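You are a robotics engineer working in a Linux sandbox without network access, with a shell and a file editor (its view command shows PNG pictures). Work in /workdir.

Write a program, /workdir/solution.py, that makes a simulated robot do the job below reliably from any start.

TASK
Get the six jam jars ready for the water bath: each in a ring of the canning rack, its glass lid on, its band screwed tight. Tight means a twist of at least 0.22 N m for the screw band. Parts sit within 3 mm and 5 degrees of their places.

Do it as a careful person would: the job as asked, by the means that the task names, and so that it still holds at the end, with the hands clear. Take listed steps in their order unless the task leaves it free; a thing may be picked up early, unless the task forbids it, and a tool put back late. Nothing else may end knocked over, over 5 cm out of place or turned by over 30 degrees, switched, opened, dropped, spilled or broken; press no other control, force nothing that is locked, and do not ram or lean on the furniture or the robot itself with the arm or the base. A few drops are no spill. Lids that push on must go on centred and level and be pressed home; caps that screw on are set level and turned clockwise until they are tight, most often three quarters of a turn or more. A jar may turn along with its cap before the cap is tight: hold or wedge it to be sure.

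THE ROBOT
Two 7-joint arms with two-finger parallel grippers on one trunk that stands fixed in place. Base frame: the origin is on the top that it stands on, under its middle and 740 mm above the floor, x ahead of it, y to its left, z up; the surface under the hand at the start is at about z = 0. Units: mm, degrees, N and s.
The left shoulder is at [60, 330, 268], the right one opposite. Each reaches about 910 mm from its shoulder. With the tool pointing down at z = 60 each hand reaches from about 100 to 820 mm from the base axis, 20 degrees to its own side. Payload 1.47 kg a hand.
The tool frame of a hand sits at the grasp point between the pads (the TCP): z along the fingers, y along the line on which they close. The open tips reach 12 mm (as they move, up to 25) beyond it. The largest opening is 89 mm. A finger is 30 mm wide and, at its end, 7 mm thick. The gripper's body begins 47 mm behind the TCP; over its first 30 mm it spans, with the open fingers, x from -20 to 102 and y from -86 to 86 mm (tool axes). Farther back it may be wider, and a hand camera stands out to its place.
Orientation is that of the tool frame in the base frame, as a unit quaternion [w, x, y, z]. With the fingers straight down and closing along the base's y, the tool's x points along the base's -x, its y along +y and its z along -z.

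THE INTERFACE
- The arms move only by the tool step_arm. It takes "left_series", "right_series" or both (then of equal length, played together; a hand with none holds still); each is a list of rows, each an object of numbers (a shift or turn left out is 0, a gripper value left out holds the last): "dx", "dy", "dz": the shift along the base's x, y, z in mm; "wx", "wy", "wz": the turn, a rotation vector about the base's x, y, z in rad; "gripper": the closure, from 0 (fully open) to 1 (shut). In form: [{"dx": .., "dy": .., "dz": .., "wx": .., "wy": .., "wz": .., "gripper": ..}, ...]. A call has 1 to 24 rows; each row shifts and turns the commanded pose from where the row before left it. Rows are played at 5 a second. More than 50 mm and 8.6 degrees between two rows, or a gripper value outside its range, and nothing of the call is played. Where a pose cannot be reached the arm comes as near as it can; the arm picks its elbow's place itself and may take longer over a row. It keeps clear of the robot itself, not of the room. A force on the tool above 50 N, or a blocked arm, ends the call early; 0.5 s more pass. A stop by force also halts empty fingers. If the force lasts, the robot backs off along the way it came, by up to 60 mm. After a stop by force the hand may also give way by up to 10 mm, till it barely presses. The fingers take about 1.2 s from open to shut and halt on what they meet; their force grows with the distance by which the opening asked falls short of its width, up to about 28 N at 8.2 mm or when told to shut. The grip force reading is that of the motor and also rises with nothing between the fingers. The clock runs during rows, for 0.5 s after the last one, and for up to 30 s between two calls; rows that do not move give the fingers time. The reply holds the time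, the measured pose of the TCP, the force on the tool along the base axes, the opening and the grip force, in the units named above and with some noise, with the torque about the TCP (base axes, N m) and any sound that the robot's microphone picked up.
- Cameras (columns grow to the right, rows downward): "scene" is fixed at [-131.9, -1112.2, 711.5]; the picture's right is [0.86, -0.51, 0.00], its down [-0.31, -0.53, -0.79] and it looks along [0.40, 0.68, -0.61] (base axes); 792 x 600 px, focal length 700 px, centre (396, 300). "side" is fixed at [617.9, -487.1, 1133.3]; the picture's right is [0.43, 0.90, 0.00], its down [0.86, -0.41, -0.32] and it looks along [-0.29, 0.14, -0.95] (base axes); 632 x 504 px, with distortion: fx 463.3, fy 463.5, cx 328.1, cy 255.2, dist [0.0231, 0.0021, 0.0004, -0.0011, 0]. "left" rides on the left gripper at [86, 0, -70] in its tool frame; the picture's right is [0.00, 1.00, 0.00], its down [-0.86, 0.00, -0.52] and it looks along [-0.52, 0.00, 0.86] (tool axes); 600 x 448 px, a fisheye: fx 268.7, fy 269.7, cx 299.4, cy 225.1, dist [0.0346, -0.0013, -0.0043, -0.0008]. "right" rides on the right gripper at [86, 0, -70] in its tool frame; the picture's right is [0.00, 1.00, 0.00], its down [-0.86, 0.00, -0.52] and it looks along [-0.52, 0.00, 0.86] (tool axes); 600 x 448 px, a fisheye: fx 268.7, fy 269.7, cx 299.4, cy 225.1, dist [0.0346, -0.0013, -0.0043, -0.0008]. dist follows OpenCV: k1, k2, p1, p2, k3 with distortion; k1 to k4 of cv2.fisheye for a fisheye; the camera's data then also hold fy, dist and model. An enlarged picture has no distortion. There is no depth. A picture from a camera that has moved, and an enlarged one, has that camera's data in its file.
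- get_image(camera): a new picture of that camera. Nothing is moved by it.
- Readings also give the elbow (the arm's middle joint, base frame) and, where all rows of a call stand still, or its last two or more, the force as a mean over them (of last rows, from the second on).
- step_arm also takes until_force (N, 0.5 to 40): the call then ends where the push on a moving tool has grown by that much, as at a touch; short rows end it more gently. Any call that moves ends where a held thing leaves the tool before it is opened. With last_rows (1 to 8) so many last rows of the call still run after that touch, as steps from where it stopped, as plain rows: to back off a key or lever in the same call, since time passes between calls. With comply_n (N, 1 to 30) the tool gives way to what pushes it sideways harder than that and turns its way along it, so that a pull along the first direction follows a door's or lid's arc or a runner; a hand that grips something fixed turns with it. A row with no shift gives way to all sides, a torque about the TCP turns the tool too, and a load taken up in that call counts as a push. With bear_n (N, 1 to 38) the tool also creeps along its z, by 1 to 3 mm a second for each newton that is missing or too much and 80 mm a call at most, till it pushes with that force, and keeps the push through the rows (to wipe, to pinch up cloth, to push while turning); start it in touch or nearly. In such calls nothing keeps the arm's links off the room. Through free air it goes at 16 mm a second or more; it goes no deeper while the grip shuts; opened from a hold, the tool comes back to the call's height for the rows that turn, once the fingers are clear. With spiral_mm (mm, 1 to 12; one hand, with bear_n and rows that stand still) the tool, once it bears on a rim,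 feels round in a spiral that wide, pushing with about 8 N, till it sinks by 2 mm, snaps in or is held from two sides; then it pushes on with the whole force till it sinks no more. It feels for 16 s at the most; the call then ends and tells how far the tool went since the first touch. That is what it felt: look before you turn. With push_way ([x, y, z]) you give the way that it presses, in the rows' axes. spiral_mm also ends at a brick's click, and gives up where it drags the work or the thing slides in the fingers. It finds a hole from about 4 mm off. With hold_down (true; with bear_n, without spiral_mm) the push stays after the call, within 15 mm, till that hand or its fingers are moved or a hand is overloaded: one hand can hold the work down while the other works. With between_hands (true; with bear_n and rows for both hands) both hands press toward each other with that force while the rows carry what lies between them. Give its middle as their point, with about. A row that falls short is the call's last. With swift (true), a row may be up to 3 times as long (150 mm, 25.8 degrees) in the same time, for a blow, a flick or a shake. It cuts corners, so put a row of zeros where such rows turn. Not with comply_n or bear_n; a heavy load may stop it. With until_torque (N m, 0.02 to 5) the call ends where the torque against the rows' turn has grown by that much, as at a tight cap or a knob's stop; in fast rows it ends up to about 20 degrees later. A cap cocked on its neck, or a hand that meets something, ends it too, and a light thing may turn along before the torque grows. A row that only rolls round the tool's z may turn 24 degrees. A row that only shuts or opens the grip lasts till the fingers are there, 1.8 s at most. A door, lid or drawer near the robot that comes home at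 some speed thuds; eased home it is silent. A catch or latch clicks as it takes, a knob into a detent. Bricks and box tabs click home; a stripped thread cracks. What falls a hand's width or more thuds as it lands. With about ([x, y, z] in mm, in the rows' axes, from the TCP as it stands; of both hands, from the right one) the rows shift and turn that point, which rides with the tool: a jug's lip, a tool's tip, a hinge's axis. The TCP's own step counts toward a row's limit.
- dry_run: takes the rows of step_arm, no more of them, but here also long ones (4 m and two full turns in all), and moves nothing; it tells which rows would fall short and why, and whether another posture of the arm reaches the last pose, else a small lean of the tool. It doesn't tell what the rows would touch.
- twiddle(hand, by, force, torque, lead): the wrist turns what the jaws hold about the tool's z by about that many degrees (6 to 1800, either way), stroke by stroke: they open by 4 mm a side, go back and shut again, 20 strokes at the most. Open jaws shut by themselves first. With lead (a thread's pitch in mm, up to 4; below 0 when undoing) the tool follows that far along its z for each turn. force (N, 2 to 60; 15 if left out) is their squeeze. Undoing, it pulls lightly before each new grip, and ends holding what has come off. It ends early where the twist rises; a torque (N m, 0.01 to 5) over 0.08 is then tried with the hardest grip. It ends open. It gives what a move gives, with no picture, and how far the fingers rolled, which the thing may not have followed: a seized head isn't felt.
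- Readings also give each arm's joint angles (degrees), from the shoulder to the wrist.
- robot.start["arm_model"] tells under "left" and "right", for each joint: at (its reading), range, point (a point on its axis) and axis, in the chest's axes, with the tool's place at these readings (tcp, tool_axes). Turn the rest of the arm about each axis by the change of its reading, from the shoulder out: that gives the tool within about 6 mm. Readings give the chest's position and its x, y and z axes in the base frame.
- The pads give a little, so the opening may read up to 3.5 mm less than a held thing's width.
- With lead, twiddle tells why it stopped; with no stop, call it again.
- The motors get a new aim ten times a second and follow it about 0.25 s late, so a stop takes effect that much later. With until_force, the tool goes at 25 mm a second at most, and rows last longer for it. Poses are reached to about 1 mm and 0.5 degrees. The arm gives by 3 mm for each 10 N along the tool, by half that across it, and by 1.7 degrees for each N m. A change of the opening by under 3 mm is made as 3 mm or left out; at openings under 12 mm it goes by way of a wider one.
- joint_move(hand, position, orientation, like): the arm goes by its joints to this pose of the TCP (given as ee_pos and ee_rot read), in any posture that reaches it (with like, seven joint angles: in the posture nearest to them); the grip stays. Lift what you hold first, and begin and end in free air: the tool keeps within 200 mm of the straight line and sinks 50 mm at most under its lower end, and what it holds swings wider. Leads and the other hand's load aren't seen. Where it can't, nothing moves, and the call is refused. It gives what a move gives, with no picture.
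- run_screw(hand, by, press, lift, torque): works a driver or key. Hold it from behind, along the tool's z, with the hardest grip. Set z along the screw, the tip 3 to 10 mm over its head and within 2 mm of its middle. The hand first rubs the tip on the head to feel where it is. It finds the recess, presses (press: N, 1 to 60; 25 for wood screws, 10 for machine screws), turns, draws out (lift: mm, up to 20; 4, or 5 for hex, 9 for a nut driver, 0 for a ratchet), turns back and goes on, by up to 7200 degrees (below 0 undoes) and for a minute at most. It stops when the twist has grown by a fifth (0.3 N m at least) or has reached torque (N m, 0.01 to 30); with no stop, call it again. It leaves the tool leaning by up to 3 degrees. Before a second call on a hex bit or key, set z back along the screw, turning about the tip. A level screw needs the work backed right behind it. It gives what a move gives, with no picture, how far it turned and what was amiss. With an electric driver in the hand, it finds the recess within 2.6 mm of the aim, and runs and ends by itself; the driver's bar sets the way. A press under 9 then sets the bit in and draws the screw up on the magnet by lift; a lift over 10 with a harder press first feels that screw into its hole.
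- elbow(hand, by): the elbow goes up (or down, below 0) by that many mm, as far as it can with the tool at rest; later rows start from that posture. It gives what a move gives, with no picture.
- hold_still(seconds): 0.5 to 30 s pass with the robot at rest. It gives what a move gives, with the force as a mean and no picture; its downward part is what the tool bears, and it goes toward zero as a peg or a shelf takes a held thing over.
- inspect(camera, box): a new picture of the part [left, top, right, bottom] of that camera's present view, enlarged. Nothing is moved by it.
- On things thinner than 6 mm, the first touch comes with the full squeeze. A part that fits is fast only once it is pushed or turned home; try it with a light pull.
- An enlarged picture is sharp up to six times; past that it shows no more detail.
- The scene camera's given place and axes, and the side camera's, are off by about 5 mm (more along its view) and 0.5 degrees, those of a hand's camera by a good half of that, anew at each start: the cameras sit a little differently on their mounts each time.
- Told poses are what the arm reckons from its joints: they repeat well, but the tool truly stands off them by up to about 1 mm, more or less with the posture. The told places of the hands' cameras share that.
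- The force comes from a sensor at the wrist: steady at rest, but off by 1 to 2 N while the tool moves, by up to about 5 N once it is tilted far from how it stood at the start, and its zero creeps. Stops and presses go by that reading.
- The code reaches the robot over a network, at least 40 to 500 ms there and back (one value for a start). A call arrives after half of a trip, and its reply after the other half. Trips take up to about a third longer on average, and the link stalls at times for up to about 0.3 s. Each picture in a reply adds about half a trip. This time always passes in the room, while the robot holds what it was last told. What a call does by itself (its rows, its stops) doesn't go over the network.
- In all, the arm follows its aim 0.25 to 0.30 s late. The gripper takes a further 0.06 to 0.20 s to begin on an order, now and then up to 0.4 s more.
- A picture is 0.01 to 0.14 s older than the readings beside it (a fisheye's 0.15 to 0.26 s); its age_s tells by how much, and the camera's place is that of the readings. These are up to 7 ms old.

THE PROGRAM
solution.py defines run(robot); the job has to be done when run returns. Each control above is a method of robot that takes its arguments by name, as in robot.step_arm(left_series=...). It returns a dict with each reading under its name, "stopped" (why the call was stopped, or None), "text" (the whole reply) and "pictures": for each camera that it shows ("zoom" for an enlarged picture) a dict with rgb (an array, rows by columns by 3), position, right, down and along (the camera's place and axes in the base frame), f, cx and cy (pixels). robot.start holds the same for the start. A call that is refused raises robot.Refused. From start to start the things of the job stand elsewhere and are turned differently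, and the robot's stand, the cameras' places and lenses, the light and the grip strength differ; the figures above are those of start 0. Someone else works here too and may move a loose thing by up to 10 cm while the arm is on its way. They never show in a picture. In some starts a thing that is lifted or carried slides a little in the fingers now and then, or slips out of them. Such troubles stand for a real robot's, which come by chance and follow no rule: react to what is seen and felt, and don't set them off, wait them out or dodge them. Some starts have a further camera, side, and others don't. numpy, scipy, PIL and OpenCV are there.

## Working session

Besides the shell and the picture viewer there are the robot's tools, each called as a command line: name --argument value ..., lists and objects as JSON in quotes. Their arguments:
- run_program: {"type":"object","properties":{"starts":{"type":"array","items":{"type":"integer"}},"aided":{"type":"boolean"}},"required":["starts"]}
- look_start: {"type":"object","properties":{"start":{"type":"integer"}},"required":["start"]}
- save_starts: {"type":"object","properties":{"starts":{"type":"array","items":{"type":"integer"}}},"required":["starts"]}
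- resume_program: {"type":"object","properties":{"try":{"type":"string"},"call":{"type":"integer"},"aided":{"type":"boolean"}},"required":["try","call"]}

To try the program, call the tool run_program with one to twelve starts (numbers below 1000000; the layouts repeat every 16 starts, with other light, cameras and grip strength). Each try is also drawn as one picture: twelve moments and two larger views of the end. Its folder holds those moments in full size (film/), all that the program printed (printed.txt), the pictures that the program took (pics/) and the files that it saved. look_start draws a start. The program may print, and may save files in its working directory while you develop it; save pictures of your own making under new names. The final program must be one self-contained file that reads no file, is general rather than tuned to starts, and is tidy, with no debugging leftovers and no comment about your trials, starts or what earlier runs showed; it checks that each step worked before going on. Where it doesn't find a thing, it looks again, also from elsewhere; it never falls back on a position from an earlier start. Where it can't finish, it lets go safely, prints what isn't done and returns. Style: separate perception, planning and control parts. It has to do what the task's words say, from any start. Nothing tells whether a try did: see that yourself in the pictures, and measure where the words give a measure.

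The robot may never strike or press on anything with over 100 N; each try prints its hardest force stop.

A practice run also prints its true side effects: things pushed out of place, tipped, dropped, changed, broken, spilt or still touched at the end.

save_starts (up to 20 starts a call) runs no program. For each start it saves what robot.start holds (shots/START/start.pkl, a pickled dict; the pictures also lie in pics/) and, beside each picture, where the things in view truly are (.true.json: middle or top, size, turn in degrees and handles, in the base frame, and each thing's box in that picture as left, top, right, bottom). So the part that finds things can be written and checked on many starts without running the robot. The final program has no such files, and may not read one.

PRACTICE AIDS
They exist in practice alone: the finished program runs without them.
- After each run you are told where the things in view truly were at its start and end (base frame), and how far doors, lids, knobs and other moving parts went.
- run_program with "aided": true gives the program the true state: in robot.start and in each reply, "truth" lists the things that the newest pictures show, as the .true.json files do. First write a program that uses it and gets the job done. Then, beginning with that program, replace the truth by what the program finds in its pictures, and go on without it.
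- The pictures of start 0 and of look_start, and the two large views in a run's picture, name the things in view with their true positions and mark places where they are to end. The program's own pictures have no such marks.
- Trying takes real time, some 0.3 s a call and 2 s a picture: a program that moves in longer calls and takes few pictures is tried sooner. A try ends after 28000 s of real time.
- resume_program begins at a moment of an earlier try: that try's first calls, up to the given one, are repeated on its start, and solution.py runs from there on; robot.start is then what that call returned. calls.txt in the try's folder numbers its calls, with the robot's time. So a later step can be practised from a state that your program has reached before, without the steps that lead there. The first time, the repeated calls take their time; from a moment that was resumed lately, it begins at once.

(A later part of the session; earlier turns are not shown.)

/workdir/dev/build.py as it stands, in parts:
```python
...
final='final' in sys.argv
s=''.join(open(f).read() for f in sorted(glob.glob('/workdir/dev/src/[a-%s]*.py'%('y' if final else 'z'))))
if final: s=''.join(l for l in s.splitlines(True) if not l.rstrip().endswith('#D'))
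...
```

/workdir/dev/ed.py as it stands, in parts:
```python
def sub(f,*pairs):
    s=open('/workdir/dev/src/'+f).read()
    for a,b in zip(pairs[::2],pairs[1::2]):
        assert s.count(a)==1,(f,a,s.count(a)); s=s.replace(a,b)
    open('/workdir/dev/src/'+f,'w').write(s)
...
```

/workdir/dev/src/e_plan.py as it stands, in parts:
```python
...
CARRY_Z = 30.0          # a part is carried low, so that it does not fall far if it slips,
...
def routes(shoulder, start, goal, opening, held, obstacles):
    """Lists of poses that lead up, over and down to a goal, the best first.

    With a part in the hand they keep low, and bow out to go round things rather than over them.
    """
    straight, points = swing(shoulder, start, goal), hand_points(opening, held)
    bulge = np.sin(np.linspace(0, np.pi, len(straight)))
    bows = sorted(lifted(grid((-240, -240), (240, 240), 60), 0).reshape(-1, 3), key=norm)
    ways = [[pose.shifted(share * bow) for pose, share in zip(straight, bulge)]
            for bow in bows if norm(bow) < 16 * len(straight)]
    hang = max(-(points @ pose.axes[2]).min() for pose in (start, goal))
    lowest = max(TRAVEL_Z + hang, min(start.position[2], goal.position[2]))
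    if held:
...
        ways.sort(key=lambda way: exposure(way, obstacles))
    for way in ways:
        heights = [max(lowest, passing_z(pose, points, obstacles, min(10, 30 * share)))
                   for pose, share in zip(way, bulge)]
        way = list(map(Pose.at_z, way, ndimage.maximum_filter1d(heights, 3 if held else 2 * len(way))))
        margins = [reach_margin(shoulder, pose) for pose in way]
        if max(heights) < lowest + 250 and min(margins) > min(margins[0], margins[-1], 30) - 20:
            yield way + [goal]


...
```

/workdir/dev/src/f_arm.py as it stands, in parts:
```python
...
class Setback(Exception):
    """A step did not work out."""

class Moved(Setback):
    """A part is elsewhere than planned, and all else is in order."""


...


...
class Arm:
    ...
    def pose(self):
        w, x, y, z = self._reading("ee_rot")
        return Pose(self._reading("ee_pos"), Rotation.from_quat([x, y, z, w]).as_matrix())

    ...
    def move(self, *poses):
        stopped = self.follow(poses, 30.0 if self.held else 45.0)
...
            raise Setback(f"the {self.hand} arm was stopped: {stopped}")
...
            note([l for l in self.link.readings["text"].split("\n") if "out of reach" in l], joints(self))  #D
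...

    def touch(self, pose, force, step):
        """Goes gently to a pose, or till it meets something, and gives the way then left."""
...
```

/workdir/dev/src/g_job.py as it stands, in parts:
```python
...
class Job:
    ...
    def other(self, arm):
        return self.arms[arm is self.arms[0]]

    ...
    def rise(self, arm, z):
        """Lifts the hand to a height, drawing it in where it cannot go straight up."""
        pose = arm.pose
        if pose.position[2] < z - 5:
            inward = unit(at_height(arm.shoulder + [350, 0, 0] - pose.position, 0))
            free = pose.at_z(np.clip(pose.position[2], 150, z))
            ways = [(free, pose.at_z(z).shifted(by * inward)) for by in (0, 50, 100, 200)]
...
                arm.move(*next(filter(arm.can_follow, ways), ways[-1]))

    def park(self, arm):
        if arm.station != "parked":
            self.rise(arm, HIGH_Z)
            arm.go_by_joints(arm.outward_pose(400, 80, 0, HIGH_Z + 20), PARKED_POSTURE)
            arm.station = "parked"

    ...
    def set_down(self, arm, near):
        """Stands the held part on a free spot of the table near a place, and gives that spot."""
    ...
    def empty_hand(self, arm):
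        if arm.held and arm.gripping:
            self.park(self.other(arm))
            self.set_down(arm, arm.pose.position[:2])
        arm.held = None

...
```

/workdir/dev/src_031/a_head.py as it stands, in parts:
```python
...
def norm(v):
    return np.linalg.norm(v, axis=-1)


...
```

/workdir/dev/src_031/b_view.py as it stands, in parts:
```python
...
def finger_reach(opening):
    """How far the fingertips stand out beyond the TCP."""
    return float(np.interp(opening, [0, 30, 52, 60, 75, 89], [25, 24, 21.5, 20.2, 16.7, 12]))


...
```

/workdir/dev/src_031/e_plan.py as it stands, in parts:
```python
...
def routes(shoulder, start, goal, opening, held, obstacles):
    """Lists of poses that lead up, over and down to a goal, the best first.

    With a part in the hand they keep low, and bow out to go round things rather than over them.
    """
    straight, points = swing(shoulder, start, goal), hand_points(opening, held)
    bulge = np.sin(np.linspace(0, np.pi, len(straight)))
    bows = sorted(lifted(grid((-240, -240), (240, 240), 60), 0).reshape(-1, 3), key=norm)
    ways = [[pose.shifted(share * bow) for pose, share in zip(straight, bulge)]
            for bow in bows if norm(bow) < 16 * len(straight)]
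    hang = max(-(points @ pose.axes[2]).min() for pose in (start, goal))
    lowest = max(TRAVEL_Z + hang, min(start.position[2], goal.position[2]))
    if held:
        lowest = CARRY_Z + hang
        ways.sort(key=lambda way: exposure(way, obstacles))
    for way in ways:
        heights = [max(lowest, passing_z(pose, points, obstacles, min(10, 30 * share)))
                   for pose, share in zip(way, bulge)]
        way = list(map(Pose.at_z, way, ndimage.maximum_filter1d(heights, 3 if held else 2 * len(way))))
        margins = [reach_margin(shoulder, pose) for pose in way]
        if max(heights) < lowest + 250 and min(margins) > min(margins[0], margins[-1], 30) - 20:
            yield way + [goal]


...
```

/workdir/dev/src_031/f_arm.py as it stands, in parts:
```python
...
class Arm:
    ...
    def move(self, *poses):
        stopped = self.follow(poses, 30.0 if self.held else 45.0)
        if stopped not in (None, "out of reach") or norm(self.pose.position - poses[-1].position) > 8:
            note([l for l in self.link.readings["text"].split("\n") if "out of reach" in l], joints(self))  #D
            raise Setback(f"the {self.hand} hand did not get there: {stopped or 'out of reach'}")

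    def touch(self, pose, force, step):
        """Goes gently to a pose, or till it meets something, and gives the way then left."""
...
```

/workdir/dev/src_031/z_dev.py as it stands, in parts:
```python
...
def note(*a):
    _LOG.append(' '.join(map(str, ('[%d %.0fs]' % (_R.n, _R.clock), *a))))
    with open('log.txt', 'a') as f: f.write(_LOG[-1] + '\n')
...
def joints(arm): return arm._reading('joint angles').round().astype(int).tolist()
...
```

```bash
cd /workdir; cp -r dev/src dev/src_031; cat > /tmp/e1.py <<'EOF'
import sys; sys.path.insert(0,'/workdir/dev')
from ed import *
sub('f_arm.py',
'''class Moved(Setback):
    """A part is elsewhere than planned, and all else is in order."""
''','''class Moved(Setback):
    """A part is elsewhere than planned, and all else is in order."""


class OutOfReach(Setback):
    """An arm fell short of a pose without meeting anything."""
''',
'''        if stopped not in (None, "out of reach") or norm(self.pose.position - poses[-1].position) > 8:
            note([l for l in self.link.readings["text"].split("\\n") if "out of reach" in l], joints(self))  #D
            raise Setback(f"the {self.hand} hand did not get there: {stopped or 'out of reach'}")
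''','''        if stopped not in (None, "out of reach"):
            raise Setback(f"the {self.hand} arm was stopped: {stopped}")
        if norm(self.pose.position - poses[-1].position) > 8:
            note([l for l in self.link.readings["text"].split("\\n") if "out of reach" in l], joints(self))  #D
            raise OutOfReach(f"the {self.hand} hand fell short of its aim")
''')
sub('g_job.py',
'''            arm.move(*next(filter(arm.can_follow, ways), ways[-1]))
''','''            with suppress(OutOfReach):
                arm.move(*next(filter(arm.can_follow, ways), ways[-1]))
''',
'''        if arm.held and arm.gripping:
            self.set_down(arm, arm.pose.position[:2])
''','''        if arm.held and arm.gripping:
            self.park(self.other(arm))
            self.set_down(arm, arm.pose.position[:2])
''')
sub('e_plan.py',
'''        lowest = CARRY_Z + hang
''','''        lowest = max(CARRY_Z + hang, held.kind.height + 8 + finger_reach(opening))
''')
EOF
python3 /tmp/e1.py && python3 dev/build.py; cat runs/025_start43/printed.txt | head -30; cat runs/025_start34/printed.txt | head -20
```

```text
1745 lines
Not done: ring 6 has no jar.
[130 222s] SETBACK the jar slipped out of the hand
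[135 226s] ODD red jam jar [263.0, 61.0, 82.0] tilt 180 [42.0, 122.0]
[246 420s] SETBACK no jar was within reach
[248 431s] ODD red jam jar [182.0, 98.0, 29.0] tilt 90 [-10.0, 68.0]
[271 472s] MOVED a jar is no longer where it was seen
[308 533s] SETBACK no jar was within reach
[310 543s] ODD red jam jar [182.0, 98.0, 29.0] tilt 90 [-10.0, 68.0]
[356 624s] SETBACK no jar was within reach
[358 634s] ODD red jam jar [182.0, 98.0, 29.0] tilt 90 [-10.0, 68.0]
[404 717s] SETBACK no jar was within reach
[406 728s] ODD red jam jar [182.0, 98.0, 29.0] tilt 90 [-10.0, 68.0]
[489 860s] SETBACK the fingers met something on their way round the lid
[494 865s] ODD red jam jar [174.0, 89.0, 29.0] tilt 90 [-9.0, 67.0]
[521 913s] SETBACK the lid slipped out of the hand
[526 918s] ODD red jam jar [185.0, 124.0, 29.0] tilt 90 [-12.0, 70.0]
[997 1687s] end [4, 4, 4, 4, 4, 0] real 2411
Not done: ring 3 has no jar.
Not done: ring 6 has no lid.
[260 511s] SETBACK the lid slipped out of the hand
[263 515s] ODD glass lid [371.0, 138.0, 15.0] tilt 180 [8.0, 21.0]
[382 740s] SETBACK no lid was within reach
[384 753s] ODD glass lid [371.0, 138.0, 15.0] tilt 180 [8.0, 21.0]
[431 845s] SETBACK no lid was within reach
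[433 856s] ODD glass lid [371.0, 138.0, 15.0] tilt 180 [8.0, 21.0]
[480 949s] SETBACK no lid was within reach
[482 960s] ODD glass lid [371.0, 138.0, 15.0] tilt 180 [8.0, 21.0]
[529 1056s] SETBACK no lid was within reach
[531 1067s] ODD glass lid [371.0, 138.0, 15.0] tilt 180 [8.0, 21.0]
[751 1472s] SOUND heard: thud
[751 1472s] SETBACK the closed jar slipped out of the hand
[754 1475s] ODD red jam jar [297.0, 151.0, 67.0] tilt 25 [15.0, 120.0]
[754 1475s] ODD glass lid [314.0, 152.0, 104.0] tilt 25 [84.0, 124.0]
[754 1475s] ODD glass lid [371.0, 136.0, 15.0] tilt 180 [8.0, 21.0]
[754 1475s] ODD screw band [313.0, 152.0, 102.0] tilt 25 [75.0, 129.0]
[801 1565s] SETBACK no jar was within reach
[803 1574s] ODD red jam jar [297.0, 151.0, 67.0] tilt 25 [15.0, 120.0]
```

run_program --starts '[5,10,34,41,43,46,48,49,51,52,54,55]' --aided true

```text
start 5: the program ran to its end; ended at 1819 s after 843 calls; force stops 0; side effects: none; picture: runs/032_start5/film.png
truly, at the start (base frame, mm): canning rack middle [374.0, 10.0, 35.0], turned -84.0 degrees; red jam jar middle [167.0, 6.0, 40.0], turned 165.0 degrees; glass lid middle [206.0, 406.0, 7.0], turned -32.0 degrees; red jam jar middle [127.0, 149.0, 40.0], turned 125.0 degrees; glass lid middle [209.0, 235.0, 7.0], turned -7.0 degrees; red jam jar middle [354.0, 312.0, 40.0], turned -59.0 degrees; glass lid middle [356.0, 418.0, 7.0], turned -54.0 degrees; red jam jar middle [381.0, 214.0, 40.0], turned -166.0 degrees; glass lid middle [150.0, -112.0, 7.0], turned -175.0 degrees; red jam jar middle [456.0, 341.0, 40.0], turned -71.0 degrees; glass lid middle [235.0, -213.0, 7.0], turned 70.0 degrees; red jam jar middle [577.0, 335.0, 40.0], turned -154.0 degrees; glass lid middle [358.0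, -421.0, 7.0], turned 103.0 degrees; screw band middle [330.0, -190.0, 11.0], turned -89.0 degrees; screw band middle [469.0, -186.0, 11.0], turned 86.0 degrees; screw band middle [123.0, -215.0, 11.0], turned -9.0 degrees
truly, at the end (base frame, mm): canning rack middle [374.0, 10.0, 35.0], turned -84.0 degrees; red jam jar middle [383.0, -69.0, 48.0], turned -6.0 degrees; glass lid middle [302.0, 41.0, 88.0], turned -90.0 degrees; red jam jar middle [439.0, 57.0, 48.0], turned 161.0 degrees; glass lid middle [365.0, 90.0, 88.0], turned 122.0 degrees; red jam jar middle [302.0, 42.0, 48.0], turned 55.0 degrees; glass lid middle [439.0, 57.0, 88.0], turned 11.0 degrees; red jam jar middle [309.0, -38.0, 48.0], turned 104.0 degrees; glass lid middle [384.0, -69.0, 88.0], turned 7.0 degrees; red jam jar middle [366.0, 89.0, 48.0], turned -6.0 degrees; glass lid middle [449.0, -22.0, 88.0], turned -68.0 degrees; red jam jar middle [449.0, -22.0, 48.0], turned 121.0 degrees; glass lid middle [310.0, -38.0, 88.0], turned -65.0 degrees; screw band middle [309.0, -38.0, 87.0], turned -132.0 degrees; screw band middle [383.0, -69.0, 87.0], turned 157.0 degrees; screw band middle [439.0, 57.0, 87.0], turned 8.0 degrees
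[843 1819s] end [4, 4, 4, 4, 4, 4] real 2895

start 10: the program ran to its end; ended at 2108 s after 996 calls; force stops 0; side effects: none; picture: runs/032_start10/film.png
truly, at the start (base frame, mm): canning rack middle [416.0, 81.0, 35.0], turned 179.0 degrees; red jam jar middle [291.0, 398.0, 40.0], turned 51.0 degrees; glass lid middle [393.0, 401.0, 7.0], turned -170.0 degrees; red jam jar middle [139.0, 488.0, 40.0], turned 139.0 degrees; glass lid middle [122.0, 183.0, 7.0], turned -73.0 degrees; red jam jar middle [528.0, 475.0, 40.0], turned -119.0 degrees; glass lid middle [249.0, 284.0, 7.0], turned 152.0 degrees; red jam jar middle [550.0, 384.0, 40.0], turned -167.0 degrees; glass lid middle [213.0, -295.0, 7.0], turned 165.0 degrees; red jam jar middle [463.0, 296.0, 40.0], turned -92.0 degrees; glass lid middle [233.0, 54.0, 7.0], turned 163.0 degrees; red jam jar middle [265.0, 514.0, 40.0], turned -168.0 degrees; glass lid middle [424.0, -215.0, 7.0], turned -115.0 degrees; screw band middle [95.0, 54.0, 11.0], turned -179.0 degrees; screw band middle [101.0, -108.0, 11.0], turned -111.0 degrees; screw band middle [216.0, -114.0, 11.0], turned 96.0 degrees
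truly, at the end (base frame, mm): canning rack middle [416.0, 80.0, 35.0], turned 179.0 degrees; red jam jar middle [336.0, 83.0, 48.0], turned -171.0 degrees; glass lid middle [336.0, 83.0, 88.0], turned -167.0 degrees; red jam jar middle [378.0, 151.0, 48.0], turned 157.0 degrees; glass lid middle [496.0, 78.0, 88.0], turned -141.0 degrees; red jam jar middle [497.0, 78.0, 48.0], turned 157.0 degrees; glass lid middle [378.0, 151.0, 88.0], turned -24.0 degrees; red jam jar middle [455.0, 10.0, 48.0], turned -52.0 degrees; glass lid middle [213.0, -295.0, 7.0], turned 165.0 degrees; red jam jar middle [374.0, 11.0, 48.0], turned 87.0 degrees; glass lid middle [459.0, 149.0, 88.0], turned -126.0 degrees; red jam jar middle [458.0, 148.0, 48.0], turned 139.0 degrees; glass lid middle [454.0, 10.0, 88.0], turned 38.0 degrees; screw band middle [95.0, 54.0, 11.0], turned -179.0 degrees; screw band middle [378.0, 151.0, 87.0], turned -94.0 degrees; screw band middle [458.0, 148.0, 87.0], turned -75.0 degrees
Not done: ring 2 has no lid.
[197 494s] SETBACK the fingers met something on their way round the jar
[234 528s]    NO WAY 9 [-88, 11, 126, 124, -10, 64, 128]
[387 832s] MOVED a lid is no longer where it was seen
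[425 916s] SETBACK no lid was within reach
[451 981s] MOVED a lid is no longer where it was seen
[488 1065s] SETBACK no lid was within reach
[514 1133s] MOVED a lid is no longer where it was seen
[551 1215s] SETBACK no lid was within reach
[996 2108s] end [4, 1, 4, 4, 4, 4] real 3074

start 34: the program ran to its end; ended at 1692 s after 846 calls; force stops 0; side effects: none; picture: runs/032_start34/film.png
truly, at the start (base frame, mm): canning rack middle [355.0, 110.0, 35.0], turned -90.0 degrees; red jam jar middle [355.0, 309.0, 40.0], turned -100.0 degrees; glass lid middle [256.0, 279.0, 7.0], turned -88.0 degrees; red jam jar middle [345.0, 413.0, 40.0], turned -113.0 degrees; glass lid middle [216.0, 382.0, 7.0], turned 36.0 degrees; red jam jar middle [374.0, 545.0, 40.0], turned 163.0 degrees; glass lid middle [126.0, 475.0, 7.0], turned 96.0 degrees; red jam jar middle [472.0, 335.0, 40.0], turned 155.0 degrees; glass lid middle [420.0, -178.0, 7.0], turned -168.0 degrees; red jam jar middle [151.0, 179.0, 40.0], turned 24.0 degrees; glass lid middle [506.0, -278.0, 7.0], turned -21.0 degrees; red jam jar middle [492.0, 467.0, 40.0], turned -41.0 degrees; glass lid middle [145.0, 44.0, 7.0], turned -36.0 degrees; screw band middle [264.0, -76.0, 11.0], turned -99.0 degrees; screw band middle [282.0, -176.0, 11.0], turned -180.0 degrees; screw band middle [137.0, -205.0, 11.0], turned -110.0 degrees
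truly, at the end (base frame, mm): canning rack middle [355.0, 110.0, 35.0], turned -90.0 degrees; red jam jar middle [285.0, 70.0, 48.0], turned 129.0 degrees; glass lid middle [356.0, 192.0, 88.0], turned 21.0 degrees; red jam jar middle [285.0, 151.0, 48.0], turned 72.0 degrees; glass lid middle [425.0, 71.0, 88.0], turned 178.0 degrees; red jam jar middle [425.0, 71.0, 48.0], turned -119.0 degrees; glass lid middle [425.0, 151.0, 88.0], turned 114.0 degrees; red jam jar middle [356.0, 191.0, 48.0], turned -107.0 degrees; glass lid middle [285.0, 70.0, 88.0], turned 163.0 degrees; red jam jar middle [355.0, 29.0, 48.0], turned 123.0 degrees; glass lid middle [356.0, 29.0, 88.0], turned 105.0 degrees; red jam jar middle [425.0, 150.0, 48.0], turned -4.0 degrees; glass lid middle [286.0, 151.0, 88.0], turned -151.0 degrees; screw band middle [356.0, 191.0, 87.0], turned -121.0 degrees; screw band middle [355.0, 29.0, 87.0], turned 11.0 degrees; screw band middle [425.0, 71.0, 87.0], turned -61.0 degrees
[109 287s] SETBACK the grip missed the jar
[846 1692s] end [4, 4, 4, 4, 4, 4] real 2649

start 41: the program ran to its end; ended at 1762 s after 856 calls; force stops 0; side effects: none; picture: runs/032_start41/film.png
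truly, at the start (base frame, mm): canning rack middle [355.0, 110.0, 35.0], turned -90.0 degrees; red jam jar middle [332.0, 298.0, 40.0], turned -99.0 degrees; glass lid middle [149.0, 50.0, 7.0], turned -153.0 degrees; red jam jar middle [261.0, 484.0, 40.0], turned 165.0 degrees; glass lid middle [386.0, 429.0, 7.0], turned 95.0 degrees; red jam jar middle [372.0, 512.0, 40.0], turned -81.0 degrees; glass lid middle [233.0, 305.0, 7.0], turned -179.0 degrees; red jam jar middle [446.0, 272.0, 40.0], turned 85.0 degrees; glass lid middle [174.0, 155.0, 7.0], turned 106.0 degrees; red jam jar middle [600.0, 487.0, 40.0], turned -107.0 degrees; glass lid middle [454.0, -107.0, 7.0], turned -85.0 degrees; red jam jar middle [474.0, 359.0, 40.0], turned -59.0 degrees; glass lid middle [392.0, -383.0, 7.0], turned 157.0 degrees; screw band middle [367.0, -268.0, 11.0], turned -33.0 degrees; screw band middle [349.0, -141.0, 11.0], turned 145.0 degrees; screw band middle [271.0, -354.0, 11.0], turned 70.0 degrees
truly, at the end (base frame, mm): canning rack middle [355.0, 110.0, 35.0], turned -90.0 degrees; red jam jar middle [285.0, 69.0, 48.0], turned 120.0 degrees; glass lid middle [425.0, 150.0, 88.0], turned -135.0 degrees; red jam jar middle [355.0, 28.0, 48.0], turned 169.0 degrees; glass lid middle [285.0, 149.0, 88.0], turned -67.0 degrees; red jam jar middle [355.0, 191.0, 48.0], turned 115.0 degrees; glass lid middle [425.0, 71.0, 88.0], turned -52.0 degrees; red jam jar middle [286.0, 150.0, 48.0], turned -130.0 degrees; glass lid middle [355.0, 192.0, 88.0], turned 9.0 degrees; red jam jar middle [424.0, 150.0, 48.0], turned 12.0 degrees; glass lid middle [285.0, 69.0, 88.0], turned -172.0 degrees; red jam jar middle [425.0, 71.0, 48.0], turned -155.0 degrees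; glass lid middle [355.0, 29.0, 88.0], turned -87.0 degrees; screw band middle [355.0, 28.0, 87.0], turned -96.0 degrees; screw band middle [285.0, 69.0, 87.0], turned -97.0 degrees; screw band middle [425.0, 71.0, 87.0], turned 122.0 degrees
[213 511s] SETBACK the fingers met something on their way round the lid
[856 1762s] end [4, 4, 4, 4, 4, 4] real 2747

start 43: the program ran to its end; ended at 2514 s after 1161 calls; force stops 0; side effects: none; picture: runs/032_start43/film.png
truly, at the start (base frame, mm): canning rack middle [355.0, 10.0, 35.0], turned -90.0 degrees; red jam jar middle [449.0, 197.0, 40.0], turned -71.0 degrees; glass lid middle [173.0, 44.0, 7.0], turned 117.0 degrees; red jam jar middle [336.0, 301.0, 40.0], turned -64.0 degrees; glass lid middle [266.0, 201.0, 7.0], turned 4.0 degrees; red jam jar middle [159.0, 460.0, 40.0], turned -156.0 degrees; glass lid middle [521.0, 443.0, 7.0], turned 75.0 degrees; red jam jar middle [294.0, 421.0, 40.0], turned -89.0 degrees; glass lid middle [202.0, -165.0, 7.0], turned -112.0 degrees; red jam jar middle [520.0, 339.0, 40.0], turned 46.0 degrees; glass lid middle [202.0, -277.0, 7.0], turned 115.0 degrees; red jam jar middle [376.0, 410.0, 40.0], turned -81.0 degrees; glass lid middle [292.0, -182.0, 7.0], turned -88.0 degrees; screw band middle [182.0, -39.0, 11.0], turned 88.0 degrees; screw band middle [522.0, -290.0, 11.0], turned -172.0 degrees; screw band middle [263.0, -473.0, 11.0], turned -8.0 degrees
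truly, at the end (base frame, mm): canning rack middle [358.0, 17.0, 35.0], turned -93.0 degrees; red jam jar middle [428.0, 53.0, 48.0], turned 180.0 degrees; glass lid middle [291.0, 60.0, 88.0], turned 0.0 degrees; red jam jar middle [285.0, -18.0, 48.0], turned -11.0 degrees; glass lid middle [428.0, 53.0, 88.0], turned -38.0 degrees; red jam jar middle [333.0, -74.0, 70.0], turned 126.0 degrees; glass lid middle [383.0, 115.0, 103.0], turned 6.0 degrees; red jam jar middle [370.0, 104.0, 67.0], turned 78.0 degrees; glass lid middle [363.0, -47.0, 67.0], turned -49.0 degrees; red jam jar middle [423.0, -27.0, 48.0], turned -73.0 degrees; glass lid middle [423.0, -26.0, 88.0], turned 120.0 degrees; red jam jar middle [291.0, 60.0, 48.0], turned 9.0 degrees; glass lid middle [285.0, -18.0, 88.0], turned 47.0 degrees; screw band middle [382.0, 114.0, 102.0], turned -21.0 degrees; screw band middle [423.0, -27.0, 87.0], turned 10.0 degrees; screw band middle [362.0, -49.0, 68.0], turned -79.0 degrees
band [394.0, -81.0, 96.0] tilt 42 [61.0, 132.0]
[921 1993s] SETBACK no jar was within reach
[923 2007s] ODD red jam jar [369.0, -74.0, 67.0] tilt 42 [12.0, 123.0]
[923 2007s] ODD glass lid [372.0, 110.0, 103.0] tilt 25 [82.0, 124.0]
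[923 2007s] ODD red jam jar [361.0, 98.0, 67.0] tilt 25 [14.0, 120.0]
[923 2007s] ODD glass lid [395.0, -81.0, 98.0] tilt 42 [69.0, 127.0]
[923 2007s] ODD screw band [371.0, 110.0, 102.0] tilt 25 [76.0, 128.0]
[923 2007s] ODD screw band [394.0, -81.0, 96.0] tilt 42 [61.0, 132.0]
[969 2108s] SETBACK no jar was within reach
[971 2121s] ODD red jam jar [369.0, -74.0, 67.0] tilt 42 [12.0, 123.0]
[971 2121s] ODD glass lid [372.0, 110.0, 103.0] tilt 25 [82.0, 124.0]
[971 2121s] ODD red jam jar [361.0, 98.0, 67.0] tilt 25 [14.0, 120.0]
[971 2121s] ODD glass lid [395.0, -81.0, 98.0] tilt 42 [69.0, 127.0]
[971 2121s] ODD screw band [371.0, 110.0, 102.0] tilt 25 [76.0, 128.0]
[971 2121s] ODD screw band [394.0, -81.0, 96.0] tilt 42 [61.0, 132.0]
[1017 2220s] SETBACK no jar was within reach
[1019 2234s] ODD red jam jar [369.0, -74.0, 67.0] tilt 42 [12.0, 123.0]
[1019 2234s] ODD glass lid [372.0, 110.0, 103.0] tilt 25 [82.0, 124.0]
[1019 2234s] ODD red jam jar [361.0, 98.0, 67.0] tilt 25 [14.0, 120.0]
[1019 2234s] ODD glass lid [395.0, -81.0, 98.0] tilt 42 [69.0, 127.0]
[1019 2234s] ODD screw band [371.0, 110.0, 102.0] tilt 25 [76.0, 128.0]
[1019 2234s] ODD screw band [394.0, -81.0, 96.0] tilt 42 [61.0, 132.0]
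[1042 2287s] SETBACK the fingers met something on their way round the band
[1047 2292s] ODD red jam jar [370.0, -74.0, 67.0] tilt 48 [13.0, 121.0]
[1047 2292s] ODD glass lid [372.0, 110.0, 103.0] tilt 25 [82.0, 124.0]
[1047 2292s] ODD red jam jar [361.0, 98.0, 67.0] tilt 25 [14.0, 120.0]
[1047 2292s] ODD glass lid [399.0, -81.0, 95.0] tilt 48 [63.0, 126.0]
[1047 2292s] ODD screw band [371.0, 110.0, 102.0] tilt 25 [76.0, 128.0]
[1047 2292s] ODD screw band [398.0, -81.0, 93.0] tilt 48 [55.0, 131.0]
[1072 2343s] SETBACK the fingers met something on their way round the band
[1077 2348s] ODD red jam jar [370.0, -74.0, 66.0] tilt 56 [13.0, 120.0]
[1077 2348s] ODD glass lid [373.0, 110.0, 103.0] tilt 25 [82.0, 124.0]
[1077 2348s] ODD red jam jar [361.0, 98.0, 67.0] tilt 25 [14.0, 120.0]
[1077 2348s] ODD glass lid [402.0, -82.0, 90.0] tilt 56 [56.0, 123.0]
[1077 2348s] ODD screw band [371.0, 110.0, 102.0] tilt 25 [76.0, 128.0]
[1077 2348s] ODD screw band [401.0, -83.0, 88.0] tilt 56 [48.0, 128.0]
[1161 2514s] end [0, 4, 4, 0, 4, 4] real 3652

start 46: the program ran to its end; ended at 1674 s after 868 calls; force stops 0; side effects: none; picture: runs/032_start46/film.png
truly, at the start (base frame, mm): canning rack middle [357.0, 213.0, 35.0], turned 88.0 degrees; red jam jar middle [149.0, 432.0, 40.0], turned 63.0 degrees; glass lid middle [256.0, 384.0, 7.0], turned -158.0 degrees; red jam jar middle [504.0, 435.0, 40.0], turned 175.0 degrees; glass lid middle [388.0, 489.0, 7.0], turned -114.0 degrees; red jam jar middle [366.0, 615.0, 40.0], turned 84.0 degrees; glass lid middle [276.0, 624.0, 7.0], turned -124.0 degrees; red jam jar middle [394.0, 391.0, 40.0], turned -157.0 degrees; glass lid middle [120.0, -175.0, 7.0], turned -111.0 degrees; red jam jar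 middle [298.0, 490.0, 40.0], turned 50.0 degrees; glass lid middle [478.0, -92.0, 7.0], turned 174.0 degrees; red jam jar middle [534.0, 613.0, 40.0], turned 84.0 degrees; glass lid middle [249.0, 34.0, 7.0], turned -139.0 degrees; screw band middle [266.0, -122.0, 11.0], turned 75.0 degrees; screw band middle [370.0, -101.0, 11.0], turned -168.0 degrees; screw band middle [124.0, 34.0, 11.0], turned -71.0 degrees
truly, at the end (base frame, mm): canning rack middle [357.0, 213.0, 35.0], turned 88.0 degrees; red jam jar middle [354.0, 133.0, 48.0], turned 60.0 degrees; glass lid middle [289.0, 254.0, 88.0], turned 34.0 degrees; red jam jar middle [426.0, 170.0, 48.0], turned 178.0 degrees; glass lid middle [428.0, 252.0, 88.0], turned -81.0 degrees; red jam jar middle [289.0, 254.0, 48.0], turned -116.0 degrees; glass lid middle [427.0, 170.0, 88.0], turned -12.0 degrees; red jam jar middle [360.0, 292.0, 48.0], turned 171.0 degrees; glass lid middle [287.0, 174.0, 88.0], turned 145.0 degrees; red jam jar middle [286.0, 174.0, 48.0], turned 81.0 degrees; glass lid middle [354.0, 133.0, 88.0], turned -28.0 degrees; red jam jar middle [428.0, 251.0, 48.0], turned 12.0 degrees; glass lid middle [360.0, 293.0, 88.0], turned 86.0 degrees; screw band middle [360.0, 292.0, 87.0], turned -51.0 degrees; screw band middle [289.0, 254.0, 87.0], turned 54.0 degrees; screw band middle [286.0, 174.0, 87.0], turned 103.0 degrees
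[220 504s] SETBACK the lid slipped out of the hand
[868 1674s] end [4, 4, 4, 4, 4, 4] real 2647

start 48: the program ran to its end; ended at 1657 s after 909 calls; force stops 0; side effects: none; picture: runs/032_start48/film.png
truly, at the start (base frame, mm): canning rack middle [378.0, -289.0, 35.0], turned -93.0 degrees; red jam jar middle [310.0, -109.0, 40.0], turned 25.0 degrees; glass lid middle [152.0, -216.0, 7.0], turned -87.0 degrees; red jam jar middle [354.0, 13.0, 40.0], turned -98.0 degrees; glass lid middle [191.0, -92.0, 7.0], turned -73.0 degrees; red jam jar middle [239.0, -9.0, 40.0], turned 96.0 degrees; glass lid middle [130.0, 82.0, 7.0], turned 176.0 degrees; red jam jar middle [550.0, 176.0, 40.0], turned -116.0 degrees; glass lid middle [120.0, -555.0, 7.0], turned 11.0 degrees; red jam jar middle [409.0, -84.0, 40.0], turned -123.0 degrees; glass lid middle [367.0, -627.0, 7.0], turned -66.0 degrees; red jam jar middle [466.0, 21.0, 40.0], turned -97.0 degrees; glass lid middle [284.0, -777.0, 7.0], turned -48.0 degrees; screw band middle [319.0, -499.0, 11.0], turned 174.0 degrees; screw band middle [443.0, -538.0, 11.0], turned -178.0 degrees; screw band middle [414.0, -756.0, 11.0], turned -171.0 degrees
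truly, at the end (base frame, mm): canning rack middle [378.0, -288.0, 35.0], turned -93.0 degrees; red jam jar middle [382.0, -208.0, 48.0], turned 79.0 degrees; glass lid middle [375.0, -368.0, 88.0], turned -43.0 degrees; red jam jar middle [450.0, -253.0, 48.0], turned -76.0 degrees; glass lid middle [311.0, -244.0, 88.0], turned 89.0 degrees; red jam jar middle [306.0, -325.0, 48.0], turned 120.0 degrees; glass lid middle [382.0, -208.0, 88.0], turned -119.0 degrees; red jam jar middle [311.0, -244.0, 48.0], turned -160.0 degrees; glass lid middle [445.0, -331.0, 88.0], turned -19.0 degrees; red jam jar middle [445.0, -332.0, 48.0], turned -53.0 degrees; glass lid middle [450.0, -253.0, 88.0], turned 179.0 degrees; red jam jar middle [374.0, -368.0, 48.0], turned -12.0 degrees; glass lid middle [306.0, -325.0, 88.0], turned -142.0 degrees; screw band middle [382.0, -208.0, 87.0], turned 84.0 degrees; screw band middle [311.0, -244.0, 87.0], turned -6.0 degrees; screw band middle [445.0, -332.0, 87.0], turned -178.0 degrees
[493 937s]    NO WAY 2 [-16, -29, 8, 148, 4, 62, -94]
[500 943s]    NO WAY 2 [-76, -15, -3, 112, -1, 83, 1]
[500 943s] SETBACK the right hand finds no free way
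[514 961s]    NO WAY 2 [-13, -31, 18, 144, 10, 66, 80]
[521 970s]    NO WAY 2 [-77, -15, -3, 113, 0, 82, 0]
[521 970s] SETBACK the right hand finds no free way
[909 1657s] end [4, 4, 4, 4, 4, 4] real 2647

start 49: the program ran to its end; ended at 1444 s after 827 calls; force stops 0; side effects: none; picture: runs/032_start49/film.png
truly, at the start (base frame, mm): canning rack middle [375.0, -86.0, 35.0], turned -83.0 degrees; red jam jar middle [356.0, 107.0, 40.0], turned -92.0 degrees; glass lid middle [131.0, -113.0, 7.0], turned -25.0 degrees; red jam jar middle [252.0, 98.0, 40.0], turned -59.0 degrees; glass lid middle [238.0, 365.0, 7.0], turned 2.0 degrees; red jam jar middle [142.0, 14.0, 40.0], turned 47.0 degrees; glass lid middle [71.0, 156.0, 7.0], turned 177.0 degrees; red jam jar middle [461.0, 107.0, 40.0], turned -90.0 degrees; glass lid middle [428.0, -435.0, 7.0], turned 4.0 degrees; red jam jar middle [308.0, 207.0, 40.0], turned -8.0 degrees; glass lid middle [185.0, -548.0, 7.0], turned 134.0 degrees; red jam jar middle [440.0, 197.0, 40.0], turned 36.0 degrees; glass lid middle [569.0, -365.0, 7.0], turned 47.0 degrees; screw band middle [236.0, -434.0, 11.0], turned -139.0 degrees; screw band middle [185.0, -271.0, 11.0], turned 118.0 degrees; screw band middle [288.0, -558.0, 11.0], turned -150.0 degrees
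truly, at the end (base frame, mm): canning rack middle [375.0, -86.0, 35.0], turned -83.0 degrees; red jam jar middle [312.0, -134.0, 48.0], turned 62.0 degrees; glass lid middle [449.0, -118.0, 88.0], turned 22.0 degrees; red jam jar middle [385.0, -164.0, 48.0], turned 168.0 degrees; glass lid middle [302.0, -54.0, 88.0], turned -120.0 degrees; red jam jar middle [449.0, -118.0, 48.0], turned -131.0 degrees; glass lid middle [367.0, -7.0, 88.0], turned -7.0 degrees; red jam jar middle [440.0, -38.0, 48.0], turned -115.0 degrees; glass lid middle [385.0, -164.0, 88.0], turned 132.0 degrees; red jam jar middle [367.0, -8.0, 48.0], turned 88.0 degrees; glass lid middle [440.0, -38.0, 88.0], turned 1.0 degrees; red jam jar middle [302.0, -54.0, 48.0], turned 166.0 degrees; glass lid middle [313.0, -133.0, 88.0], turned 118.0 degrees; screw band middle [440.0, -38.0, 87.0], turned -111.0 degrees; screw band middle [367.0, -8.0, 87.0], turned 18.0 degrees; screw band middle [302.0, -54.0, 87.0], turned -48.0 degrees
[827 1444s] end [4, 4, 4, 4, 4, 4] real 2394

start 51: the program ran to its end; ended at 1770 s after 892 calls; force stops 0; side effects: none; picture: runs/032_start51/film.png
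truly, at the start (base frame, mm): canning rack middle [362.0, 103.0, 35.0], turned -91.0 degrees; red jam jar middle [350.0, 292.0, 40.0], turned 160.0 degrees; glass lid middle [238.0, 356.0, 7.0], turned 162.0 degrees; red jam jar middle [161.0, 450.0, 40.0], turned -132.0 degrees; glass lid middle [533.0, 436.0, 7.0], turned 43.0 degrees; red jam jar middle [296.0, 449.0, 40.0], turned -6.0 degrees; glass lid middle [123.0, 163.0, 7.0], turned -103.0 degrees; red jam jar middle [480.0, 274.0, 40.0], turned -94.0 degrees; glass lid middle [215.0, -78.0, 7.0], turned 169.0 degrees; red jam jar middle [430.0, 402.0, 40.0], turned 180.0 degrees; glass lid middle [146.0, -164.0, 7.0], turned 98.0 degrees; red jam jar middle [378.0, 493.0, 40.0], turned 166.0 degrees; glass lid middle [348.0, -284.0, 7.0], turned 7.0 degrees; screw band middle [156.0, 37.0, 11.0], turned 87.0 degrees; screw band middle [479.0, -89.0, 11.0], turned -111.0 degrees; screw band middle [355.0, -76.0, 11.0], turned -98.0 degrees
truly, at the end (base frame, mm): canning rack middle [362.0, 102.0, 35.0], turned -91.0 degrees; red jam jar middle [295.0, 142.0, 48.0], turned 169.0 degrees; glass lid middle [364.0, 183.0, 88.0], turned -107.0 degrees; red jam jar middle [431.0, 141.0, 48.0], turned -118.0 degrees; glass lid middle [430.0, 141.0, 88.0], turned 12.0 degrees; red jam jar middle [294.0, 64.0, 48.0], turned -55.0 degrees; glass lid middle [430.0, 61.0, 88.0], turned 33.0 degrees; red jam jar middle [361.0, 21.0, 48.0], turned -146.0 degrees; glass lid middle [294.0, 142.0, 88.0], turned 160.0 degrees; red jam jar middle [364.0, 182.0, 48.0], turned -162.0 degrees; glass lid middle [362.0, 21.0, 88.0], turned 141.0 degrees; red jam jar middle [430.0, 60.0, 48.0], turned 106.0 degrees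; glass lid middle [294.0, 64.0, 88.0], turned 103.0 degrees; screw band middle [431.0, 141.0, 87.0], turned 7.0 degrees; screw band middle [294.0, 64.0, 87.0], turned -175.0 degrees; screw band middle [364.0, 182.0, 87.0], turned -55.0 degrees
[892 1770s] end [4, 4, 4, 4, 4, 4] real 2736

start 52: the program ran to its end; ended at 2101 s after 927 calls; force stops 0; side effects: none; picture: runs/032_start52/film.png
truly, at the start (base frame, mm): canning rack middle [378.0, 100.0, 35.0], turned -95.0 degrees; red jam jar middle [317.0, 291.0, 40.0], turned 3.0 degrees; glass lid middle [185.0, 276.0, 7.0], turned 89.0 degrees; red jam jar middle [523.0, 445.0, 40.0], turned 169.0 degrees; glass lid middle [424.0, 418.0, 7.0], turned -110.0 degrees; red jam jar middle [230.0, 405.0, 40.0], turned -130.0 degrees; glass lid middle [337.0, 527.0, 7.0], turned 107.0 degrees; red jam jar middle [439.0, 294.0, 40.0], turned -77.0 degrees; glass lid middle [257.0, -89.0, 7.0], turned -83.0 degrees; red jam jar middle [337.0, 425.0, 40.0], turned -76.0 degrees; glass lid middle [201.0, -169.0, 7.0], turned -86.0 degrees; red jam jar middle [517.0, 530.0, 40.0], turned -88.0 degrees; glass lid middle [184.0, -285.0, 7.0], turned -179.0 degrees; screw band middle [399.0, -166.0, 11.0], turned 38.0 degrees; screw band middle [174.0, 29.0, 11.0], turned -151.0 degrees; screw band middle [291.0, -280.0, 11.0], turned -123.0 degrees
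truly, at the end (base frame, mm): canning rack middle [378.0, 100.0, 35.0], turned -95.0 degrees; red jam jar middle [313.0, 147.0, 48.0], turned 92.0 degrees; glass lid middle [312.0, 146.0, 88.0], turned -86.0 degrees; red jam jar middle [442.0, 52.0, 48.0], turned -7.0 degrees; glass lid middle [443.0, 53.0, 88.0], turned -15.0 degrees; red jam jar middle [451.0, 133.0, 48.0], turned -103.0 degrees; glass lid middle [452.0, 132.0, 88.0], turned 132.0 degrees; red jam jar middle [305.0, 66.0, 48.0], turned -74.0 degrees; glass lid middle [386.0, 178.0, 88.0], turned -151.0 degrees; red jam jar middle [370.0, 20.0, 48.0], turned -110.0 degrees; glass lid middle [305.0, 66.0, 88.0], turned -152.0 degrees; red jam jar middle [387.0, 179.0, 48.0], turned 96.0 degrees; glass lid middle [184.0, -285.0, 7.0], turned -179.0 degrees; screw band middle [442.0, 52.0, 87.0], turned 102.0 degrees; screw band middle [387.0, 179.0, 87.0], turned 136.0 degrees; screw band middle [313.0, 147.0, 87.0], turned -138.0 degrees
Not done: ring 4 has no lid.
[342 820s] MOVED a lid is no longer where it was seen
[380 907s] SETBACK no lid was within reach
[406 987s] MOVED a lid is no longer where it was seen
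[443 1071s] SETBACK no lid was within reach
[470 1147s] MOVED a lid is no longer where it was seen
[507 1231s] SETBACK no lid was within reach
[927 2101s] end [4, 4, 4, 1, 4, 4] real 3116

start 54: the program ran to its end; ended at 1941 s after 952 calls; force stops 0; side effects: none; picture: runs/032_start54/film.png
truly, at the start (base frame, mm): canning rack middle [366.0, 102.0, 35.0], turned 89.0 degrees; red jam jar middle [343.0, 290.0, 40.0], turned -5.0 degrees; glass lid middle [124.0, 174.0, 7.0], turned 67.0 degrees; red jam jar middle [377.0, 515.0, 40.0], turned 153.0 degrees; glass lid middle [258.0, 344.0, 7.0], turned 8.0 degrees; red jam jar middle [346.0, 425.0, 40.0], turned 2.0 degrees; glass lid middle [184.0, 510.0, 7.0], turned 17.0 degrees; red jam jar middle [426.0, 348.0, 40.0], turned -77.0 degrees; glass lid middle [303.0, -166.0, 7.0], turned -51.0 degrees; red jam jar middle [512.0, 330.0, 40.0], turned 1.0 degrees; glass lid middle [140.0, -250.0, 7.0], turned 143.0 degrees; red jam jar middle [609.0, 383.0, 40.0], turned -163.0 degrees; glass lid middle [413.0, -352.0, 7.0], turned -3.0 degrees; screw band middle [547.0, -344.0, 11.0], turned 17.0 degrees; screw band middle [153.0, 58.0, 11.0], turned -116.0 degrees; screw band middle [302.0, -257.0, 11.0], turned 100.0 degrees
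truly, at the end (base frame, mm): canning rack middle [366.0, 102.0, 35.0], turned 89.0 degrees; red jam jar middle [298.0, 144.0, 48.0], turned -36.0 degrees; glass lid middle [438.0, 141.0, 88.0], turned 84.0 degrees; red jam jar middle [438.0, 141.0, 48.0], turned 129.0 degrees; glass lid middle [298.0, 144.0, 88.0], turned -117.0 degrees; red jam jar middle [369.0, 182.0, 48.0], turned -9.0 degrees; glass lid middle [368.0, 182.0, 88.0], turned 169.0 degrees; red jam jar middle [364.0, 22.0, 48.0], turned 118.0 degrees; glass lid middle [435.0, 60.0, 88.0], turned -4.0 degrees; red jam jar middle [295.0, 63.0, 48.0], turned 5.0 degrees; glass lid middle [364.0, 21.0, 88.0], turned 20.0 degrees; red jam jar middle [435.0, 60.0, 48.0], turned -37.0 degrees; glass lid middle [295.0, 63.0, 88.0], turned -18.0 degrees; screw band middle [435.0, 60.0, 87.0], turned -120.0 degrees; screw band middle [369.0, 182.0, 87.0], turned -86.0 degrees; screw band middle [295.0, 63.0, 87.0], turned -164.0 degrees
[746 1574s] SETBACK the closed jar slipped out of the hand
[847 1760s] SETBACK the closed jar slipped out of the hand
[952 1941s] end [4, 4, 4, 4, 4, 4] real 3167

start 55: the program did not end by itself; ended at 70 s after 39 calls; force stops 0; side effects: none; picture: runs/032_start55/film.png
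truly, at the start (base frame, mm): canning rack middle [367.0, -295.0, 35.0], turned -92.0 degrees; red jam jar middle [153.0, -183.0, 40.0], turned -163.0 degrees; glass lid middle [247.0, -99.0, 7.0], turned -99.0 degrees; red jam jar middle [334.0, -48.0, 40.0], turned -48.0 degrees; glass lid middle [419.0, -118.0, 7.0], turned 92.0 degrees; red jam jar middle [358.0, 60.0, 40.0], turned -51.0 degrees; glass lid middle [191.0, 74.0, 7.0], turned 179.0 degrees; red jam jar middle [506.0, -115.0, 40.0], turned -81.0 degrees; glass lid middle [186.0, -379.0, 7.0], turned -9.0 degrees; red jam jar middle [599.0, -27.0, 40.0], turned -103.0 degrees; glass lid middle [82.0, -484.0, 7.0], turned 170.0 degrees; red jam jar middle [511.0, 112.0, 40.0], turned 143.0 degrees; glass lid middle [400.0, -735.0, 7.0], turned -9.0 degrees; screw band middle [250.0, -496.0, 11.0], turned 112.0 degrees; screw band middle [267.0, -639.0, 11.0], turned -146.0 degrees; screw band middle [123.0, -672.0, 11.0], turned -168.0 degrees
truly, at the end (base frame, mm): canning rack middle [367.0, -295.0, 35.0], turned -92.0 degrees; red jam jar middle [153.0, -183.0, 40.0], turned -163.0 degrees; glass lid middle [247.0, -99.0, 7.0], turned -99.0 degrees; red jam jar middle [334.0, -48.0, 40.0], turned -48.0 degrees; glass lid middle [419.0, -118.0, 7.0], turned 92.0 degrees; red jam jar middle [358.0, 60.0, 40.0], turned -51.0 degrees; glass lid middle [191.0, 74.0, 7.0], turned 179.0 degrees; red jam jar middle [506.0, -115.0, 40.0], turned -81.0 degrees; glass lid middle [186.0, -379.0, 7.0], turned -9.0 degrees; red jam jar middle [599.0, -27.0, 40.0], turned -103.0 degrees; glass lid middle [82.0, -484.0, 7.0], turned 170.0 degrees; red jam jar middle [511.0, 112.0, 40.0], turned 143.0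 degrees; glass lid middle [400.0, -735.0, 7.0], turned -9.0 degrees; screw band middle [250.0, -496.0, 11.0], turned 112.0 degrees; screw band middle [267.0, -639.0, 11.0], turned -146.0 degrees; screw band middle [123.0, -672.0, 11.0], turned -168.0 degrees
```

```bash
cd /workdir; ls runs/032_start55; tail -5 runs/032_start55/calls.txt | cut -c1-300; cat runs/032_start55/printed.txt; cat runs/032_start55/log.txt; echo; grep -B6 -m2 "MOVED" runs/032_start10/log.txt | cut -c1-200; echo; grep -B6 -m2 "MOVED" runs/032_start52/log.txt | cut -c1-200; echo; grep -B4 "SETBACK the fing" runs/032_start10/log.txt runs/032_start41/log.txt | cut -c1-220; grep -B8 -m2 "NO WAY" runs/032_start48/log.txt | cut -c1-260
```

```text
calls.txt
film
film.png
pics
printed.txt
solution.py
v009.pkl
v012.pkl
v015.pkl
v019.pkl
v022.pkl
v026.pkl
v029.pkl
v032.pkl
v036.pkl
v039.pkl
35 65.2 s hold_still
36 65.3 s get_image
37 68.3 s step_arm
38 69.4 s hold_still
39 69.5 s get_image

[372 810s]    touched gap -0.1 [ 454.4   11.1]
[376 815s]    rack [ 415.8   80.9] 178.67 0.49
[376 815s]    seated lid [ 0.  -0.7 -0. ] score 0.93 g[454, 10, 89] y59 t0 r[455, 11, 48] y-32 t0
[376 815s] lid [ 212.1 -295.5] right ring 1 [ 374.2   12.6] (0, 8, 16, 24, 32, -24, -32, -40)
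[382 826s]    not seen; gone False
[387 832s]    not seen; gone False
[387 832s] MOVED a lid is no longer where it was seen
--
[437 955s] lid 1 [[213, -297]]
[437 955s] band 6 [[215, -113], [320, -131], [101, -108], [526, -218], [95, 53], [541, -320]]
[437 955s] closed jar 0 []
[437 955s] lid [ 212.7 -297. ] right ring 1 [ 374.    12.2] (0, 8, 16, 24, 32, -24, -32, -40)
[446 976s]    not seen; gone False
[451 981s]    not seen; gone False
[451 981s] MOVED a lid is no longer where it was seen

[328 795s]    touched gap 0.3 [ 307.3   66.3]
[332 800s]    rack [ 377.8   98.7] 84.48 0.4
[332 800s]    seated lid [ 1.2 -0.  -0. ] score 0.96 g[306, 67, 89] y-107 t0 r[306, 67, 48] y-29 t0
[332 800s] lid [ 182.8 -287.4] right ring 3 [ 370.1   19.1] (0, 8, 16, 24, 32, -24, -32, -40)
[337 810s]    not seen; gone False
[342 820s]    not seen; gone False
[342 820s] MOVED a lid is no longer where it was seen
--
[392 959s] lid 1 [[183, -288]]
[392 959s] band 6 [[173, 29], [505, -179], [358, -74], [398, -165], [290, -281], [533, -328]]
[392 959s] closed jar 0 []
[392 959s] lid [ 183.1 -287.5] right ring 3 [ 369.9   20.2] (0, 8, 16, 24, 32, -24, -32, -40)
[401 980s]    not seen; gone False
[406 987s]    not seen; gone False
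[406 987s] MOVED a lid is no longer where it was seen

runs/032_start10/log.txt-[189 474s]    seated jar [ 0.1 -0.2 -0. ] score 0.76 r[455, 10, 48] y-32 t0
runs/032_start10/log.txt-[189 474s] jar [ 139.4  488.1] left ring 5 [ 377.9  150.3] (0, 8, 16, 24, 32, -24, -32, -40)
runs/032_start10/log.txt-[195 489s]    pick [ 139.7  488.8] moved 0.8 room 25.0 score 0.88 lean 8 [-174, 92, 132, 159, -42, 109, 66]
runs/032_start10/log.txt-[197 494s]    stop: out of reach [ 140.3  490.2   92.5] 12
runs/032_start10/log.txt:[197 494s] SETBACK the fingers met something on their way round the jar
--
runs/032_start41/log.txt-[207 498s]    rack [ 354.8  110. ] 89.94 0.57
runs/032_start41/log.txt-[207 498s]    seated jar [ 0.3 -0.1 -0. ] score 0.83 r[424, 150, 48] y-120 t0
runs/032_start41/log.txt-[207 498s] lid [ 382.8  428.8] left ring 1 [ 285.6  150.1] (0, 8, 16, 24, 32, -24, -32, -40)
runs/032_start41/log.txt-[211 506s]    pick [ 384.8  428.7] moved 2.1 room 25.0 score 0.96 lean 0 [-4, -20, -13, 150, -6, 50, -46]
runs/032_start41/log.txt:[213 511s] SETBACK the fingers met something on their way round the lid
[484 931s]    touched gap -0.2 [ 375.2 -367.5]
[488 935s]    rack [ 377.6 -287.8] 87.18 0.46
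[488 935s]    seated band [ 1.5  0.4 -0.3] score 0.98 g[375, -368, 89] y-64 t0 r[375, -368, 48] y-34 t0
[488 935s] band [ 189.2 -331.7] right ring 5 [ 448.7 -251.3] (0, 8, 16, 24, 32, -24, -32, -40)
[490 937s]    dry: right hand would fall short: row 12, 13, 14 (row 12: the arm would meet the robot's body; short by 14.0 mm and 0.0 degrees; no clear posture reaches the last pose from here; it does with the tool turn
[491 937s]    dry: right hand would fall short: row 12, 13, 14 (row 12: the arm would meet the robot's body; short by 14.0 mm and 0.0 degrees; no clear posture reaches the last pose from here; it does with the tool turn
[492 937s]    dry: right hand would fall short: row 9, 11, 12, 13, 14 (row 9: the arm would meet the robot's body; short by 9.0 mm and 2.0 degrees; no clear posture reaches the last pose from here)
[493 937s]    dry: right hand would fall short: row 9, 11, 12, 13, 14 (row 9: the arm would meet the robot's body; short by 13.0 mm and 5.0 degrees; no clear posture reaches the last pose from here)
[493 937s]    NO WAY 2 [-16, -29, 8, 148, 4, 62, -94]
[497 943s]    dry: right hand would fall short: row 15, 16 (row 15: the arm would meet the robot's body; short by 14.0 mm and 0.0 degrees; no clear posture reaches the last pose from here; it does with the tool turned b
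[498 943s]    dry: right hand would fall short: row 22, 23, 24 (row 22: the arm would meet the robot's body; short by 14.0 mm and 0.0 degrees; no clear posture reaches the last pose from here; it does with the tool turn
[499 943s]    dry: right hand would fall short: row 12, 13, 14, 15 (row 12: the arm would meet the robot's body; short by 13.0 mm and 4.0 degrees; no clear posture reaches the last pose from here)
[500 943s]    dry: right hand would fall short: row 17, 18, 19, 20, 21, 22 (row 17: the arm would meet the robot's body; short by 17.0 mm and 6.0 degrees; no clear posture reaches the last pose from here)
[500 943s]    NO WAY 2 [-76, -15, -3, 112, -1, 83, 1]cat: runs/032_start55/log.txt: No such file or directory
```

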